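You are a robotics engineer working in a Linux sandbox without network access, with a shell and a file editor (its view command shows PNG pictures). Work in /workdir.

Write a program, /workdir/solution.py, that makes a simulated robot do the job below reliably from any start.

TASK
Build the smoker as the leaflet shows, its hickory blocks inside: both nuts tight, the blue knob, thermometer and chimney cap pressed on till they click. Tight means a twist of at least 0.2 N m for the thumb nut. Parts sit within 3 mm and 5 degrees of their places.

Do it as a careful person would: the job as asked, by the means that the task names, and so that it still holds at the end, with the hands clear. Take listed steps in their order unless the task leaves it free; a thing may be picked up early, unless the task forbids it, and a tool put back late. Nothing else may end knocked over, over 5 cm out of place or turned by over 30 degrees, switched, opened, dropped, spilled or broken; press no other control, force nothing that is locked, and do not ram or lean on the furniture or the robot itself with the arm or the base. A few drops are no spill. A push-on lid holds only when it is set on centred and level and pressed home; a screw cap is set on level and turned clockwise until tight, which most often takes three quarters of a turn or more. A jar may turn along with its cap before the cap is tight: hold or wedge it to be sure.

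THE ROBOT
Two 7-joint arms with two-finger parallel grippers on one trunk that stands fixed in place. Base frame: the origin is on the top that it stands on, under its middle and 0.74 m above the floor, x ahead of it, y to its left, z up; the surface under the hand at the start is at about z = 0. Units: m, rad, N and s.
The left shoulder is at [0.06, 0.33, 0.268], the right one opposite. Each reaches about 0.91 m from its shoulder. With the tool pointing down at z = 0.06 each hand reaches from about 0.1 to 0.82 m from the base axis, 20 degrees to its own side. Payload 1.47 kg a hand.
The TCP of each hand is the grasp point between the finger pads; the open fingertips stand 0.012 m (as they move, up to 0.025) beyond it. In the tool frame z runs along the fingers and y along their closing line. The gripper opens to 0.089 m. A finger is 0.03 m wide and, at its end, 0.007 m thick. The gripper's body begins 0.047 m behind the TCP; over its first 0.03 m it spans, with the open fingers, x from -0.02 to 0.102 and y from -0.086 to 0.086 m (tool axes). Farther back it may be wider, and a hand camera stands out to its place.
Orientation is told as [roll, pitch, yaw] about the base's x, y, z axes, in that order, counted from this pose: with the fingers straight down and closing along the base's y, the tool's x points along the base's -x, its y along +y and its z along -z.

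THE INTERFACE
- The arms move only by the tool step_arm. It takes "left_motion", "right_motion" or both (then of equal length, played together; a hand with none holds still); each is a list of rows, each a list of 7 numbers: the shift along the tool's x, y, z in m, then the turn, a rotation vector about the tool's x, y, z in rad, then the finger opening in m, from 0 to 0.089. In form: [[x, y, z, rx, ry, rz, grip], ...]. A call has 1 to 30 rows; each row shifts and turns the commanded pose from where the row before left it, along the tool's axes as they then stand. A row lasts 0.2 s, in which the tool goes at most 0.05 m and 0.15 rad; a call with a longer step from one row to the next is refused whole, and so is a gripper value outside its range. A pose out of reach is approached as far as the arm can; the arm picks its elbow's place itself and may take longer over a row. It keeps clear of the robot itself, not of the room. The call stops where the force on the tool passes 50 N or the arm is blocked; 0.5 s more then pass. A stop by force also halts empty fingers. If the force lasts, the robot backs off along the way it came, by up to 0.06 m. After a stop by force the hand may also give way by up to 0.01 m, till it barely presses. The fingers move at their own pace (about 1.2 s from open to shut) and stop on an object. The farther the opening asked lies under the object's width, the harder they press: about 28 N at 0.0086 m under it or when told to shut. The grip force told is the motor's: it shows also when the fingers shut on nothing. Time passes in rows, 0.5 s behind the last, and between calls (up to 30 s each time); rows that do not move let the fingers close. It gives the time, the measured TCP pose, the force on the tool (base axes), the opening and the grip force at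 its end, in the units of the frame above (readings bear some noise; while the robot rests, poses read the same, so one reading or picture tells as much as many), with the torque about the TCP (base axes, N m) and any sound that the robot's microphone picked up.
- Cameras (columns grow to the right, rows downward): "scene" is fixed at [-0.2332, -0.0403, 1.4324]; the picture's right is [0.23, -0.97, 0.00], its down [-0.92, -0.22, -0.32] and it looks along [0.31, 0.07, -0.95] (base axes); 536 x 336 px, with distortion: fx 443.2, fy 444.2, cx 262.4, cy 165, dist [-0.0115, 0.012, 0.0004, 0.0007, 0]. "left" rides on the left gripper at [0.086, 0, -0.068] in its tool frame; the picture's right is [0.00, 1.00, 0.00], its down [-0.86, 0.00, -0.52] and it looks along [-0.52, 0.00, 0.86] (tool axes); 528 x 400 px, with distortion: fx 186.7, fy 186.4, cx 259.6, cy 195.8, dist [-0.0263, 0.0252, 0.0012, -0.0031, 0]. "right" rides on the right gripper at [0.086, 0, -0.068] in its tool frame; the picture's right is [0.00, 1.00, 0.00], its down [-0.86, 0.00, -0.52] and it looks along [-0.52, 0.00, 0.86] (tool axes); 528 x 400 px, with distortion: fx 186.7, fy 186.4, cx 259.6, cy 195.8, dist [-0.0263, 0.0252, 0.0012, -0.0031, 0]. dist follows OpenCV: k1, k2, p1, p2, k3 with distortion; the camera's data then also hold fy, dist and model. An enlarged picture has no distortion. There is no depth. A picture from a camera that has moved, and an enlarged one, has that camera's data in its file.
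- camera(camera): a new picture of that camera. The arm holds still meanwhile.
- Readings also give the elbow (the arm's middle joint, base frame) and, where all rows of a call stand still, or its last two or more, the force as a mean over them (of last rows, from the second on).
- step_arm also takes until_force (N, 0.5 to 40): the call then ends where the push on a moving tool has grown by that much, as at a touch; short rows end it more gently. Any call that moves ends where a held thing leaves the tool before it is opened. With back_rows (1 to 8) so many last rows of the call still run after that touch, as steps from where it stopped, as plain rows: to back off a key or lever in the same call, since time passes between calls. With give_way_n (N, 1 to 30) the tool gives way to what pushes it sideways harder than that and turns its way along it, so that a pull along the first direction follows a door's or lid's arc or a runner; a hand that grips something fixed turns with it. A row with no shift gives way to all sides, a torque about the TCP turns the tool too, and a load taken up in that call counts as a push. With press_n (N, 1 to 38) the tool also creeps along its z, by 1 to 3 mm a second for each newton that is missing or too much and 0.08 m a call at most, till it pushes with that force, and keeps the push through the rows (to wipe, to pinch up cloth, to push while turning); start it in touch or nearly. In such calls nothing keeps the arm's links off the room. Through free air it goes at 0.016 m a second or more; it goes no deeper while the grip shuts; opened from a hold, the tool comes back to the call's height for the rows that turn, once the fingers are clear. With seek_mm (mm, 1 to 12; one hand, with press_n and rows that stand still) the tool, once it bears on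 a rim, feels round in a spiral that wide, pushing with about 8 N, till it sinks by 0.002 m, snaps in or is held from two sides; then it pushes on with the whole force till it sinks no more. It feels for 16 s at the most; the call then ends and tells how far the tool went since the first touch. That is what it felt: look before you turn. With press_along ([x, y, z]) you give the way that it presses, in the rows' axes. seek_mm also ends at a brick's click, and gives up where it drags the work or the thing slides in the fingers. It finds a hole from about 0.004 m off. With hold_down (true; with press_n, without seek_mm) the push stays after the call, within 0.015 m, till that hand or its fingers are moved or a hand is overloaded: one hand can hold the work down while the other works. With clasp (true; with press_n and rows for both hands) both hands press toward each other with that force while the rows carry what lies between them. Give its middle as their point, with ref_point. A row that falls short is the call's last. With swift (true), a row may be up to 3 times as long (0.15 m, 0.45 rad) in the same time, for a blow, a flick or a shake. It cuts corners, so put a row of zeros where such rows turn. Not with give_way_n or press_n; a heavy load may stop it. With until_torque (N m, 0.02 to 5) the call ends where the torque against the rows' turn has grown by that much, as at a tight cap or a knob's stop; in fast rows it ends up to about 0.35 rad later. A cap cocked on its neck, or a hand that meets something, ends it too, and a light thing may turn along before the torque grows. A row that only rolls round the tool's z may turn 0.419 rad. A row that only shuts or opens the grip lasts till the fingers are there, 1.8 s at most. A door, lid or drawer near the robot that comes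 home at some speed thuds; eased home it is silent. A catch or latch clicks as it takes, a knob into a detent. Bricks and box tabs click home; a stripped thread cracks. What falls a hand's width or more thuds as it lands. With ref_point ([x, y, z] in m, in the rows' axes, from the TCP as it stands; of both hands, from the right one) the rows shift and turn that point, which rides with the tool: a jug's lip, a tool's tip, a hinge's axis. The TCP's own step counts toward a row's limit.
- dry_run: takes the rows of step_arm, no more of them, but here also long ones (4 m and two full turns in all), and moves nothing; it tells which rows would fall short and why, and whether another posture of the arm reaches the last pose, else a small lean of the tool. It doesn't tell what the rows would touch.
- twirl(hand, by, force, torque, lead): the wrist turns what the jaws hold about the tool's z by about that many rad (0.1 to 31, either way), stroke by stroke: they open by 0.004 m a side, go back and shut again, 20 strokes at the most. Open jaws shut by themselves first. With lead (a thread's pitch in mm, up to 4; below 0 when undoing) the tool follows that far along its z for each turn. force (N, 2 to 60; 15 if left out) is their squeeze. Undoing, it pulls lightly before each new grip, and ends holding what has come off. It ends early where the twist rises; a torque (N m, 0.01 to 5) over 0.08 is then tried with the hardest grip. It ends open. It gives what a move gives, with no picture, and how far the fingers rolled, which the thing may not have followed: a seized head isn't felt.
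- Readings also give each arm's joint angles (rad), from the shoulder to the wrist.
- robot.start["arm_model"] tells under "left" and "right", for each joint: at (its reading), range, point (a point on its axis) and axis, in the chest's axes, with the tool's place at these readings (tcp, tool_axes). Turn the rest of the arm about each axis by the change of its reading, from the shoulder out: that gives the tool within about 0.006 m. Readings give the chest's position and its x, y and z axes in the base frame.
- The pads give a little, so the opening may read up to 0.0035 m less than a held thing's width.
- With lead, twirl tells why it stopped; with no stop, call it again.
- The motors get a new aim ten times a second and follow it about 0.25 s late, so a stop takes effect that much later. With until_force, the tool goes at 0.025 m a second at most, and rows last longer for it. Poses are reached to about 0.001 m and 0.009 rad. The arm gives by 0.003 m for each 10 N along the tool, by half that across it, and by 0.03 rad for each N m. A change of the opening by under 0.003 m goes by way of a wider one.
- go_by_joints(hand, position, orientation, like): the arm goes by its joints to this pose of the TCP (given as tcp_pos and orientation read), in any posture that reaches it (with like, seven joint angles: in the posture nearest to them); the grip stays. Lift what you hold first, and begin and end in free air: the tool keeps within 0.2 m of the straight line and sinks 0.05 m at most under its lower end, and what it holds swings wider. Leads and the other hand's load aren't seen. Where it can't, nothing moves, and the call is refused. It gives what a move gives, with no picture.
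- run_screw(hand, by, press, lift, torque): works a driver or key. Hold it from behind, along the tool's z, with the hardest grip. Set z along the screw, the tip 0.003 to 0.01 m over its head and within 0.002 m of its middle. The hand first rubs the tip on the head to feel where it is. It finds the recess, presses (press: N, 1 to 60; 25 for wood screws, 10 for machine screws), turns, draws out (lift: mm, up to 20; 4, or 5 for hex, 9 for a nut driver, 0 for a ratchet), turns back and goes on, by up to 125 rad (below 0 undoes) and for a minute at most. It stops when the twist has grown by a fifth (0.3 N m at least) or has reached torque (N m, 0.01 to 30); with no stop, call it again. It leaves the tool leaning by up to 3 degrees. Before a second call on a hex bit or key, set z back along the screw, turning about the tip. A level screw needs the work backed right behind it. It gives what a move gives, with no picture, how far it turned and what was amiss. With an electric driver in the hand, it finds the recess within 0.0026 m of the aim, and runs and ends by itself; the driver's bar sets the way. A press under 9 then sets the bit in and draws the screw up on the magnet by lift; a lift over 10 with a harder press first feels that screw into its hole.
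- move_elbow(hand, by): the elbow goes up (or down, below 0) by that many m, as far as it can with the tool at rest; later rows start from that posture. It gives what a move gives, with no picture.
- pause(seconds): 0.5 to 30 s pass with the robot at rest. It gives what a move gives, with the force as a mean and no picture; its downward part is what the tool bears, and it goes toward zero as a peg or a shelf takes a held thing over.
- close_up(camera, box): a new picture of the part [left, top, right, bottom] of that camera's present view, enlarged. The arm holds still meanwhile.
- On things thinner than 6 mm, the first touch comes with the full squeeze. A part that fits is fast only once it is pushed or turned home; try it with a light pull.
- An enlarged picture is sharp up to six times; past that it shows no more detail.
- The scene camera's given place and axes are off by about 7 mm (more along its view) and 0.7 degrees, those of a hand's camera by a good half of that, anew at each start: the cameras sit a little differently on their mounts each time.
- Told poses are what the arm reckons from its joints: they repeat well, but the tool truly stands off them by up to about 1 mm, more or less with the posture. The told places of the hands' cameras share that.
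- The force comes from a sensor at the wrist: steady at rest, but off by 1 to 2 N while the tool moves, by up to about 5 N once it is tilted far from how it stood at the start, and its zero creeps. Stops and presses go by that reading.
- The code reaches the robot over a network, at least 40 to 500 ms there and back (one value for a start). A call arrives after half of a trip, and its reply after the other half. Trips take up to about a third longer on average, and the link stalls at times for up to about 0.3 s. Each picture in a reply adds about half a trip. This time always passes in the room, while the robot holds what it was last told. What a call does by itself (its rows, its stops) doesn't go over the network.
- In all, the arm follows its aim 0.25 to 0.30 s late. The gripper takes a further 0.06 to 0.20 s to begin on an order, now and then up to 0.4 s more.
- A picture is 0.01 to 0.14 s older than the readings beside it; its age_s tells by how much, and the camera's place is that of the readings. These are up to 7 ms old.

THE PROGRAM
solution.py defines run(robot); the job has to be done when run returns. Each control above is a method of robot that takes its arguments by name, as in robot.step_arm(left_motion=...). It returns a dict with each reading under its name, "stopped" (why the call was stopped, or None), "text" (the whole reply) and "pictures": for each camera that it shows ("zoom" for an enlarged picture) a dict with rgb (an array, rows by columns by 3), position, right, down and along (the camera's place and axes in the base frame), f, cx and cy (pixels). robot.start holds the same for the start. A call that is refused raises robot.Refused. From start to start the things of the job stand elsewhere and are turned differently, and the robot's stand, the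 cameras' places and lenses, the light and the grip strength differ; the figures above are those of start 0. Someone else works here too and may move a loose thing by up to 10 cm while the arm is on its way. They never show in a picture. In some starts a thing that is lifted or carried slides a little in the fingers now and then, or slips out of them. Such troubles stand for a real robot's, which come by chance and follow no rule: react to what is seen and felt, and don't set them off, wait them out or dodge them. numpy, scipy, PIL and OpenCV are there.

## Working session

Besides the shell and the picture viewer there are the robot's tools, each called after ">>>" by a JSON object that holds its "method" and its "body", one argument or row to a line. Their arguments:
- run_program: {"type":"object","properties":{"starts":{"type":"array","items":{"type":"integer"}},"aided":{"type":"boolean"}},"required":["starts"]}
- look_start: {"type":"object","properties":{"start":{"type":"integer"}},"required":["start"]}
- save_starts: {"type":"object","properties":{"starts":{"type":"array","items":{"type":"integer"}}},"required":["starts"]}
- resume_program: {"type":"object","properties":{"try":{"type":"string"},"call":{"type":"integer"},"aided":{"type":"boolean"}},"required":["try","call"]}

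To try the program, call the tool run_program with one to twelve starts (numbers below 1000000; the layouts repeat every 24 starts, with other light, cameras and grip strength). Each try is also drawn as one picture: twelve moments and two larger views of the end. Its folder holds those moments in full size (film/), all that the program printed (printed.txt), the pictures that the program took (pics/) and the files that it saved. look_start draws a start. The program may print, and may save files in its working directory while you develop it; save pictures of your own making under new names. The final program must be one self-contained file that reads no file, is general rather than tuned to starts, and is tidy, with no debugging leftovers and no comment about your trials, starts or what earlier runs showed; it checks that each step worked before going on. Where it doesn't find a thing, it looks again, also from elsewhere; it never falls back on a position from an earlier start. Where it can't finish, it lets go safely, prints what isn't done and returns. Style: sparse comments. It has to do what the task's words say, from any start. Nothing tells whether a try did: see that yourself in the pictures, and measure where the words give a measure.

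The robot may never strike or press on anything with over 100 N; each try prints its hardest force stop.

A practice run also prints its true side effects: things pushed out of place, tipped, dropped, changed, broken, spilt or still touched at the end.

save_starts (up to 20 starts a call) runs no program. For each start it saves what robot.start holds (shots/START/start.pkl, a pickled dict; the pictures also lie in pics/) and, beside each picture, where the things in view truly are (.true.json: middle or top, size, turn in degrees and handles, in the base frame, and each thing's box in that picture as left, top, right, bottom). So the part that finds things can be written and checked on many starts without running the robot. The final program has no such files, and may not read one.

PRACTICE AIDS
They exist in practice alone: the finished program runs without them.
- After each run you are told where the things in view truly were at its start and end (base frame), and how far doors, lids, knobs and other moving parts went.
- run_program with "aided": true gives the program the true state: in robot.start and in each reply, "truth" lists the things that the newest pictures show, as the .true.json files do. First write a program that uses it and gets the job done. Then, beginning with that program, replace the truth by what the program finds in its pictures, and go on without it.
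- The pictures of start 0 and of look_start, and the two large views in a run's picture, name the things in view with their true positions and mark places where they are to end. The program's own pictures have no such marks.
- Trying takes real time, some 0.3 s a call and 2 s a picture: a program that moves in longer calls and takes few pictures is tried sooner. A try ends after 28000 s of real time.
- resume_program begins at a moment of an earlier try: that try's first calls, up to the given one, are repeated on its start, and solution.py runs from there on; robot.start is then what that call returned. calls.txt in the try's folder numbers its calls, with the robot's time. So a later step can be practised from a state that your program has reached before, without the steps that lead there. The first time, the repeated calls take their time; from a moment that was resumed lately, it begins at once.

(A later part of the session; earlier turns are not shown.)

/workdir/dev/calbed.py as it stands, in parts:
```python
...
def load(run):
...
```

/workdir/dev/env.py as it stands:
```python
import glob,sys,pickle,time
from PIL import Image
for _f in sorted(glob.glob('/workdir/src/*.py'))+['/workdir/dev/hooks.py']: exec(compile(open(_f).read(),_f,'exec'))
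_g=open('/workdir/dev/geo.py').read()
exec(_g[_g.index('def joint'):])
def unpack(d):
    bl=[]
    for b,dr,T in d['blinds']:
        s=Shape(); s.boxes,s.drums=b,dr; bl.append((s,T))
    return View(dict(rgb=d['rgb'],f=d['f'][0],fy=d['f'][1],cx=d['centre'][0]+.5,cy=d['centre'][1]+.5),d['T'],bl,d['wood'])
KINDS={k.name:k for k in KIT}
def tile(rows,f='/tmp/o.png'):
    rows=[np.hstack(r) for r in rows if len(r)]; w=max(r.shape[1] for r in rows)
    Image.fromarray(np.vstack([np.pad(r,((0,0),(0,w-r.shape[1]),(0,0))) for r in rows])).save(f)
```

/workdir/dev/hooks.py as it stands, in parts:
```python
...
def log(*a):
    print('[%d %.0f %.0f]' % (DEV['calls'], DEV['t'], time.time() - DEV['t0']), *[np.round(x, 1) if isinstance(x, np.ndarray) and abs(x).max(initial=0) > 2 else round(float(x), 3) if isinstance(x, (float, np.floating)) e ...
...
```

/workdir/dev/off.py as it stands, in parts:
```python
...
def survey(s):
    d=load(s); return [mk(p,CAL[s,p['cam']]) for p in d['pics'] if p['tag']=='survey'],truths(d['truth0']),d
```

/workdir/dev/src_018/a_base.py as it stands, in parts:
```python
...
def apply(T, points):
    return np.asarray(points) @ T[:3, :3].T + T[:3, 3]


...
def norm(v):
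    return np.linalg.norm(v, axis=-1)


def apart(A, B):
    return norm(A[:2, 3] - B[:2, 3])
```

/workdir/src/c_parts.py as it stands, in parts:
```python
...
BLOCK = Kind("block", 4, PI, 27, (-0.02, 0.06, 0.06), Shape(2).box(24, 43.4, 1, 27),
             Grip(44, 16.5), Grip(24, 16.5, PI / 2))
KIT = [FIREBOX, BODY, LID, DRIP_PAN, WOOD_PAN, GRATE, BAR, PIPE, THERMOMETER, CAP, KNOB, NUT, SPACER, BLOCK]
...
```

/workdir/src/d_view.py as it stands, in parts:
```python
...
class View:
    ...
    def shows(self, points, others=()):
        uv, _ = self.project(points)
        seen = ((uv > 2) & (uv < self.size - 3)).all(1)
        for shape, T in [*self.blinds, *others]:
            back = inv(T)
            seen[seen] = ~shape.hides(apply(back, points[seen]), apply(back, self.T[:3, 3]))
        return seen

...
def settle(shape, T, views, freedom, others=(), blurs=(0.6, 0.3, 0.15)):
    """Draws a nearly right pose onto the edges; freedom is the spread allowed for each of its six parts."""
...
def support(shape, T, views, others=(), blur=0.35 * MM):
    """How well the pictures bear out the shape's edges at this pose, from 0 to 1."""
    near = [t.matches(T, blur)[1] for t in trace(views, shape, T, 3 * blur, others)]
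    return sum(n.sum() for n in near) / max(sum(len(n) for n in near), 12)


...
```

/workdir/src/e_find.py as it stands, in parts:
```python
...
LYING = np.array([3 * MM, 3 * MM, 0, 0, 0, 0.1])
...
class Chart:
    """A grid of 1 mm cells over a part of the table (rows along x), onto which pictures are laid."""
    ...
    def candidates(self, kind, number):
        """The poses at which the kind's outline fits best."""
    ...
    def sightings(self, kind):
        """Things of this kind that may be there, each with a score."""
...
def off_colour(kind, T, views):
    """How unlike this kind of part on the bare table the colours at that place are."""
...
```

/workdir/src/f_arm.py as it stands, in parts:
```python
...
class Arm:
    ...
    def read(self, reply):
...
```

View /tmp/o.png

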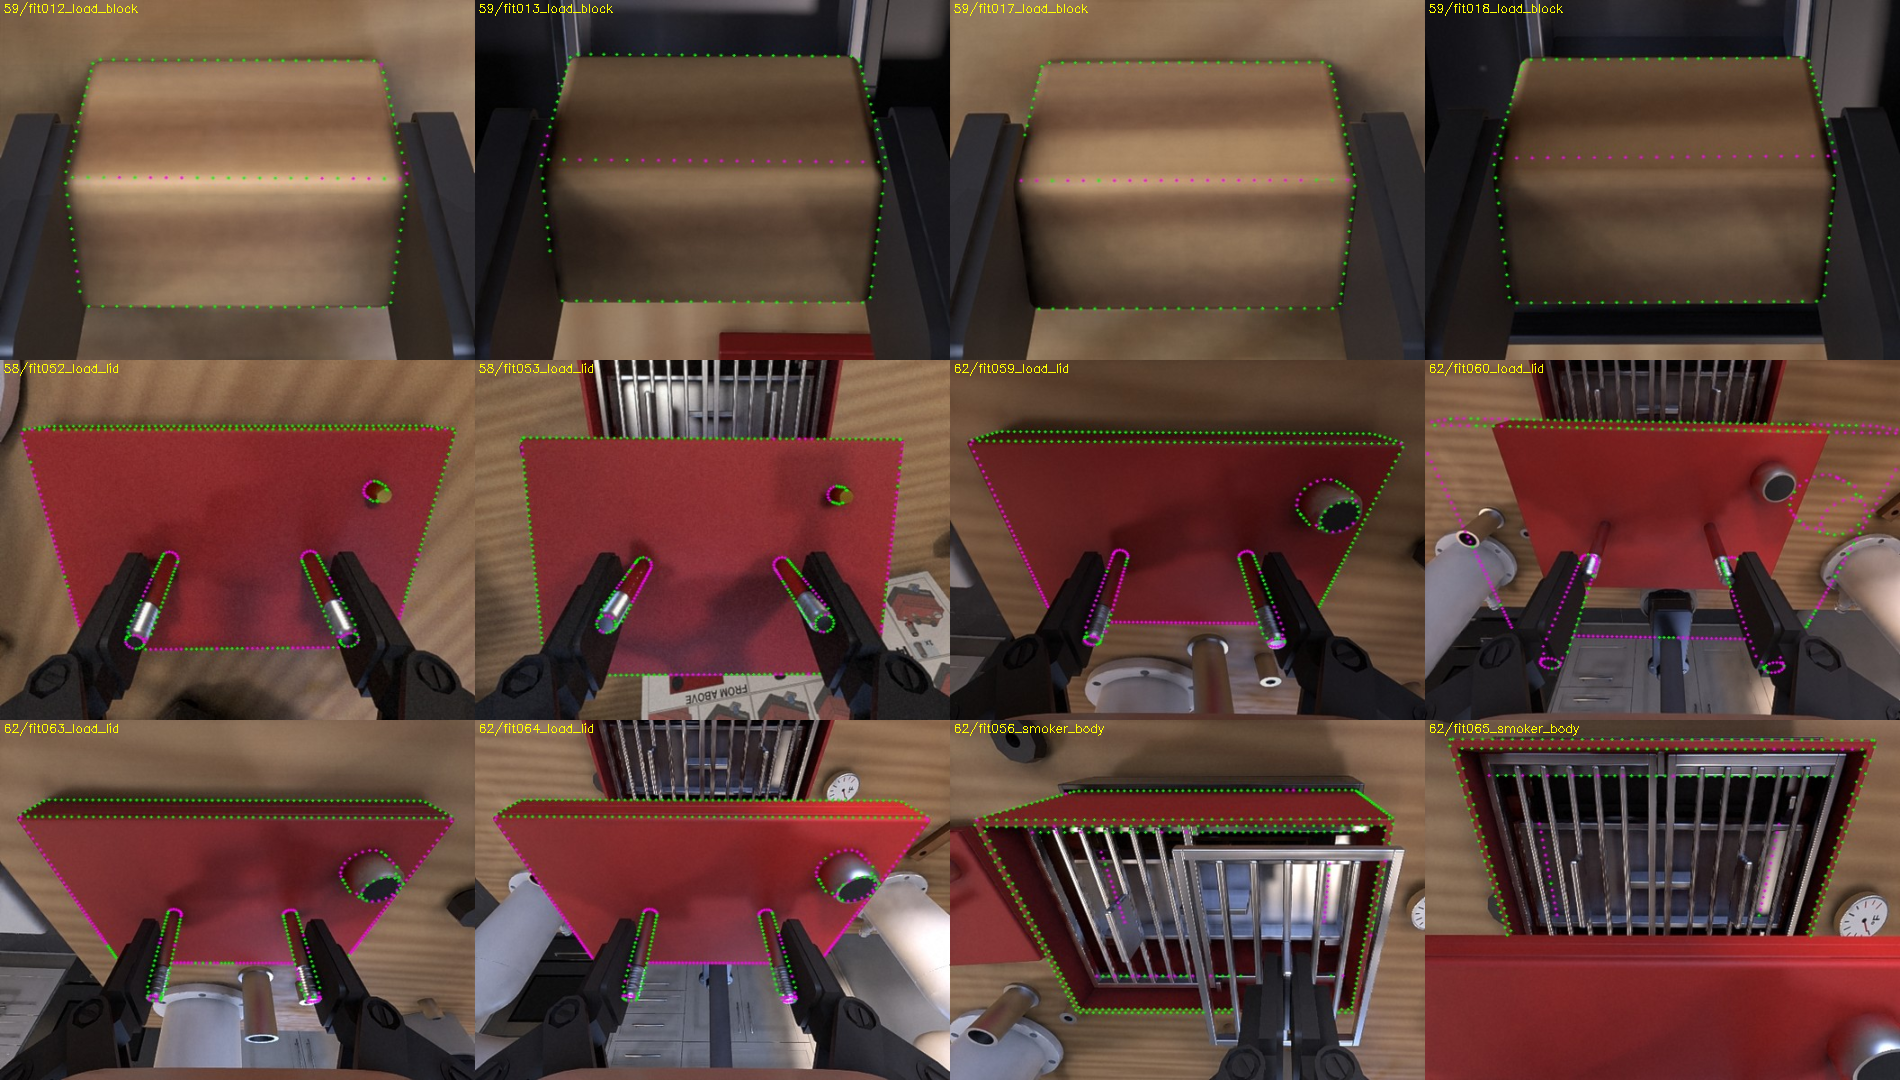

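```bash
cd /workdir && cat > /tmp/b.py <<'E'
import glob,re,numpy as np,collections,json
np.set_printoptions(suppress=True,precision=2,linewidth=200)
D=collections.defaultdict(list);E=collections.defaultdict(list)
for f in glob.glob('runs/019*/log.txt'):
    L=open(f,errors='ignore').read().split('\n')
    for a,b,c in zip(L,L[1:],L[2:]):
        if 'gripped' in a and '_load_' in b:
            def parse(b):
                k=b.split('_load_')[1].split()[0]; v=[np.array(x.split(),float) for x in re.findall(r'\[([^\]]*)\]',b)[1:]]; s=np.array(b.split('sup')[1].split()[:2],float)
                return k,np.r_[(v[1]-v[0])[[0,2,3,4]],s],v[0]
            k,x,_=parse(b); D[k].append(x)
            if '_load_' in c: k,y,l=parse(c); E[k].append(np.r_[y-x,l[[0,1,5]]])
for k in D: print('%-12s'%k,len(D[k]),np.median(D[k],0),np.std(D[k],0)[:4],'| second-first min',np.min(E[k],0)[4:6],'lvl max',abs(np.array(E[k])).max(0)[6:])
print({t['name']:t['size'] for s in range(24) for t in json.load(open(f'shots/{s}/pics/000_scene.true.json'))['things']})
E
python3 /tmp/b.py
```

```text
knob         16 [  0.79  -0.6    0.   -16.4    0.78   0.8 ] [ 0.47  0.45  0.   31.82] | second-first min [-0.11 -0.05] lvl max [0.86 0.21 0.  ]
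wood_pan     8 [ 0.    0.2   0.   -4.4   0.76  0.79] [0.13 0.24 0.   2.64] | second-first min [-0.09 -0.04] lvl max [0.07 0.08 1.68]
block        35 [  0.26  -0.1    0.   -16.6    0.72   0.8 ] [ 0.59  0.57  8.85 26.98] | second-first min [-0.07 -0.08] lvl max [ 0.8  0.7 28.8]
body         11 [ 0.16  0.4  -1.4  -2.7   0.76  0.8 ] [0.25 0.5  4.7  3.69] | second-first min [-0.2  -0.09] lvl max [ 0.19  0.8  11.7 ]
drip_pan     14 [-0.05  1.09  0.   -1.41  0.62  0.72] [ 0.44  0.8   0.   14.01] | second-first min [-0.03 -0.06] lvl max [ 0.6  0.4 19.1]
grate        16 [-0.01  0.5   7.1   0.    0.7   0.76] [0.07 0.25 5.62 0.  ] | second-first min [-0.06 -0.02] lvl max [ 0.5  0.1 14. ]
lid          9 [-0.01  0.9  -0.84  0.    0.5   0.78] [0.34 0.19 1.74 0.  ] | second-first min [-0.07 -0.1 ] lvl max [ 1.   1.2 11. ]
spacer       16 [-0.89  0.81  0.   -1.31  0.85  0.89] [0.73 0.21 0.   2.67] | second-first min [-0.03 -0.03] lvl max [0.08 0.07 0.  ]
bar          7 [-0.33  0.6   0.   -3.7   0.73  0.81] [0.42 0.27 0.   4.05] | second-first min [-0.02 -0.03] lvl max [0.07 0.21 1.97]
nut          20 [-0.75  0.55  0.    2.28  0.81  0.82] [0.48 0.23 0.   3.89] | second-first min [-0.02 -0.03] lvl max [0.16 0.12 0.  ]
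thermometer  7 [-0.92  0.3   0.   21.4   0.77  0.79] [ 0.96  0.88  0.   34.22] | second-first min [0.01 0.  ] lvl max [0.65 0.4  0.  ]
pipe         7 [-0.61  0.6   0.    0.48  0.75  0.83] [0.24 0.35 0.   1.69] | second-first min [0.01 0.02] lvl max [0.07 0.02 0.  ]
cap          7 [ 0.12  0.1   0.   -6.5   0.82  0.84] [0.19 0.24 0.   1.52] | second-first min [-0.07 -0.07] lvl max [0.03 0.04 0.  ]
{'smoker firebox': [0.18, 0.168, 0.047], 'wood pan': [0.124, 0.054, 0.018], 'hickory block': [0.024, 0.044, 0.028], 'smoker body': [0.172, 0.117, 0.07], 'drip pan': [0.162, 0.056, 0.029], 'half grate': [0.08, 0.108, 0.024], 'smoker lid': [0.18, 0.125, 0.065], 'handle spacer': [0.018, 0.018, 0.02], 'wooden handle bar': [0.096, 0.022, 0.012], 'chimney pipe': [0.036, 0.036, 0.055], 'thumb nut': [0.027, 0.027, 0.015], 'chimney cap': [0.042, 0.042, 0.03]}
```

```bash
cd /workdir && cat > dev/findbed.py <<'E'
exec(open('/workdir/dev/env.py').read())
NAMES={'firebox':'firebox','wood pan':'wood pan','block':'block','body':'body','drip pan':'drip pan','grate':'grate','lid':'lid','spacer':'spacer','bar':' bar','pipe':'pipe','nut':'nut','cap':' cap'}
def truth(start):
    out={}
    for f in glob.glob(f'/workdir/shots/{start%24}/pics/*.true.json'):
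        for t in json.load(open(f))['things']:
            for k,n in NAMES.items():
                if t['name'].endswith(n): out[tuple(t['centre'])]=(k,np.array(t['centre']),np.radians(t['yaw']))
    return list(out.values())
if __name__=='__main__':
  for d in sorted(glob.glob('/workdir/runs/'+sys.argv[1]+'*')):
    st=int(d.split('start')[1]); tr=truth(st); views=[unpack(x) for x in pickle.load(open(d+'/survey.pkl','rb'))]
    fy=[c for k,c,_ in tr if k=='firebox'][0][1]
    chart=Chart(views,(-0.07,fy-.55),(0.7,fy+.55))
    for kind in (BLOCK,):
        T_=[];F=[]
        for score,T in chart.candidates(kind,40):
            vs=[v for v in views if v.shows(apply(T,kind.face)).mean()>.6]; vs=sorted(vs,key=lambda v:apart(v.T,T))[:4]
            if not vs: continue
            doubt=off_colour(kind,T,vs)
            if doubt>.6: continue
            T=settle(kind.shape,T,vs,LYING,blurs=(1.2,.6)); s=support(kind.shape,T,vs)
            ok=any(k==kind.name and norm(c[:2]-T[:2,3])<.006 for k,c,_ in tr)
            on=any(norm(c[:2]-T[:2,3])<KINDS[k].radius+.012 for k,c,_ in tr)
            if ok: T_.append((score+s-doubt,score,s,doubt))
            elif not on: F.append((score+s-doubt,score,s,doubt,*T[:2,3]))
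        print(st,' '.join('%.2f(%.2f %.2f %.2f)'%x for x in sorted(T_)),'| false',' '.join('%.2f(%.2f %.2f %.2f @%.2f,%.2f)'%x for x in sorted(F)[::-1][:2]))
E
python3 dev/findbed.py 01[89]
```

```text
48 1.01(0.53 0.48 0.00) 1.17(0.66 0.51 0.01) 1.31(0.74 0.57 0.00) 1.31(0.73 0.59 0.01) | false 
49 0.75(0.38 0.38 0.01) 1.12(0.63 0.49 0.00) 1.13(0.56 0.58 0.01) 1.13(0.57 0.57 0.01) 1.29(0.67 0.64 0.01) | false 0.83(0.38 0.49 0.05 @0.01,0.58)
51 0.86(0.45 0.42 0.01) 1.02(0.60 0.45 0.03) 1.02(0.55 0.48 0.01) 1.06(0.61 0.48 0.03) | false 
52 1.21(0.62 0.59 0.00) 1.24(0.69 0.56 0.01) 1.26(0.70 0.57 0.00) 1.27(0.66 0.64 0.02) | false 
53 1.13(0.62 0.51 0.01) 1.14(0.60 0.54 0.00) 1.17(0.61 0.57 0.01) 1.35(0.77 0.60 0.02) | false 
54 1.16(0.61 0.55 0.01) 1.16(0.63 0.55 0.02) 1.20(0.62 0.62 0.04) | false 1.28(0.70 0.58 0.00 @0.14,0.28)
55 0.89(0.51 0.43 0.05) 0.96(0.50 0.46 0.00) 1.07(0.69 0.42 0.04) 1.36(0.76 0.60 0.01) | false 
56 1.07(0.62 0.46 0.01) 1.09(0.57 0.52 0.01) 1.18(0.75 0.49 0.05) 1.26(0.70 0.58 0.01) | false 0.70(0.46 0.37 0.14 @-0.04,-0.08)
57 1.11(0.55 0.57 0.01) 1.21(0.64 0.57 0.00) 1.24(0.67 0.57 0.00) 1.27(0.73 0.56 0.02) | false 
58 1.19(0.62 0.58 0.01) 1.23(0.71 0.53 0.01) 1.26(0.65 0.62 0.01) 1.42(0.74 0.71 0.03) | false 
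59 0.99(0.51 0.50 0.02) 1.02(0.53 0.52 0.02) 1.10(0.59 0.53 0.02) 1.33(0.76 0.63 0.05) | false 0.68(0.46 0.32 0.09 @0.23,-0.37)
60 1.13(0.62 0.53 0.01) 1.15(0.58 0.57 0.01) 1.23(0.68 0.58 0.03) 1.23(0.65 0.59 0.01) | false 
61 1.15(0.54 0.61 0.00) 1.18(0.64 0.55 0.00) 1.23(0.65 0.59 0.02) 1.34(0.72 0.62 0.01) | false 
62 0.92(0.50 0.43 0.02) 1.03(0.52 0.52 0.01) 1.29(0.65 0.65 0.01) 1.30(0.65 0.65 0.00) 1.36(0.69 0.67 0.00) | false 
63 0.87(0.43 0.46 0.02) 1.09(0.58 0.52 0.01) 1.11(0.60 0.52 0.00) 1.21(0.71 0.51 0.01) | false 
64 1.12(0.64 0.48 0.00) 1.12(0.54 0.61 0.03) 1.29(0.75 0.57 0.03) 1.31(0.70 0.61 0.01) | false 
```

```bash
cd /workdir && cat > /tmp/f.py <<'E'
__name__='x'; exec(open('/workdir/dev/findbed.py').read())
import collections
R=collections.defaultdict(list);F=collections.defaultdict(list)
for d in sorted(glob.glob('/workdir/runs/019*')):
    st=int(d.split('start')[1]); views=[unpack(x) for x in pickle.load(open(d+'/survey.pkl','rb'))]
    s=pickle.load(open(d+'/state00.pkl','rb')); tr=[(n,T[:3,3]) for n,T in s['loose']+s['smoker']]+[(k,c) for k,c,_ in truth(st)]
    fy=s['smoker'][0][1][1,3]
    chart=Chart(views,(-0.07,fy-.6),(0.7,fy+.6))
    for kind in KIT:
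        for sc,t in chart.sightings(kind):
            vs=[v for v in views if v.shows(apply(t.T,kind.face)).mean()>.6]; vs=sorted(vs,key=lambda v:apart(v.T,t.T))[:4]
            ok=any(k==kind.name and norm(c[:2]-t.T[:2,3])<.003 for k,c in tr)
            near=min(tr,key=lambda x:norm(x[1][:2]-t.T[:2,3])-KINDS[x[0]].radius); on=norm(near[1][:2]-t.T[:2,3])<KINDS[near[0]].radius+.01
            if ok: R[kind.name].append((round(float(sc),2),round(float(off_colour(kind,t.T,vs)),2),st))
            elif not on: F[kind.name].append((round(float(sc),2),st,*t.T[:2,3].round(2).tolist()))
for k in R: print(k,sorted(R[k])[:3],'F',sorted(F[k])[::-1][:2])
E
python3 /tmp/f.py
```

```text
firebox [(0.68, 0.04, 61), (1.19, 0.02, 61), (1.2, 0.06, 58)] F [(0.54, 55, 0.05, 0.62), (0.49, 60, 0.16, 0.54)]
body [(0.66, 0.83, 55), (1.06, 0.3, 64), (1.23, 0.02, 63)] F []
lid [(1.13, 0.09, 63), (1.17, 0.11, 59), (1.27, 0.01, 56)] F []
drip pan [(1.27, 0.09, 55), (1.28, 0.09, 63), (1.28, 0.19, 61)] F []
wood pan [(1.22, 0.02, 55), (1.22, 0.12, 60), (1.28, 0.13, 59)] F []
grate [(0.92, 0.21, 59), (1.23, 0.01, 61), (1.24, 0.05, 63)] F []
bar [(1.02, 0.01, 55), (1.02, 0.06, 56), (1.16, 0.01, 60)] F [(0.61, 57, -0.05, 0.11), (0.57, 57, -0.06, -0.11)]
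pipe [(1.41, 0.05, 56), (1.42, 0.14, 61), (1.44, 0.2, 59)] F [(0.54, 57, -0.02, 0.66), (0.47, 57, -0.05, 0.66)]
thermometer [(1.27, 0.01, 60), (1.27, 0.06, 55), (1.29, 0.01, 61)] F []
cap [(1.59, 0.02, 61), (1.59, 0.02, 63), (1.61, 0.01, 56)] F []
knob [(1.33, 0.02, 63), (1.37, 0.01, 55), (1.39, 0.06, 56)] F []
nut [(1.33, 0.03, 55), (1.37, 0.15, 55), (1.39, 0.1, 59)] F []
spacer [(1.19, 0.26, 56), (1.3, 0.4, 55), (1.35, 0.12, 63)] F [(0.7, 58, 0.04, -0.28), (0.65, 62, 0.59, -0.03)]
block [(0.87, 0.03, 63), (0.9, 0.05, 55), (0.95, 0.0, 55)] F [(0.73, 61, 0.52, -0.55), (0.69, 59, 0.23, -0.37)]
```

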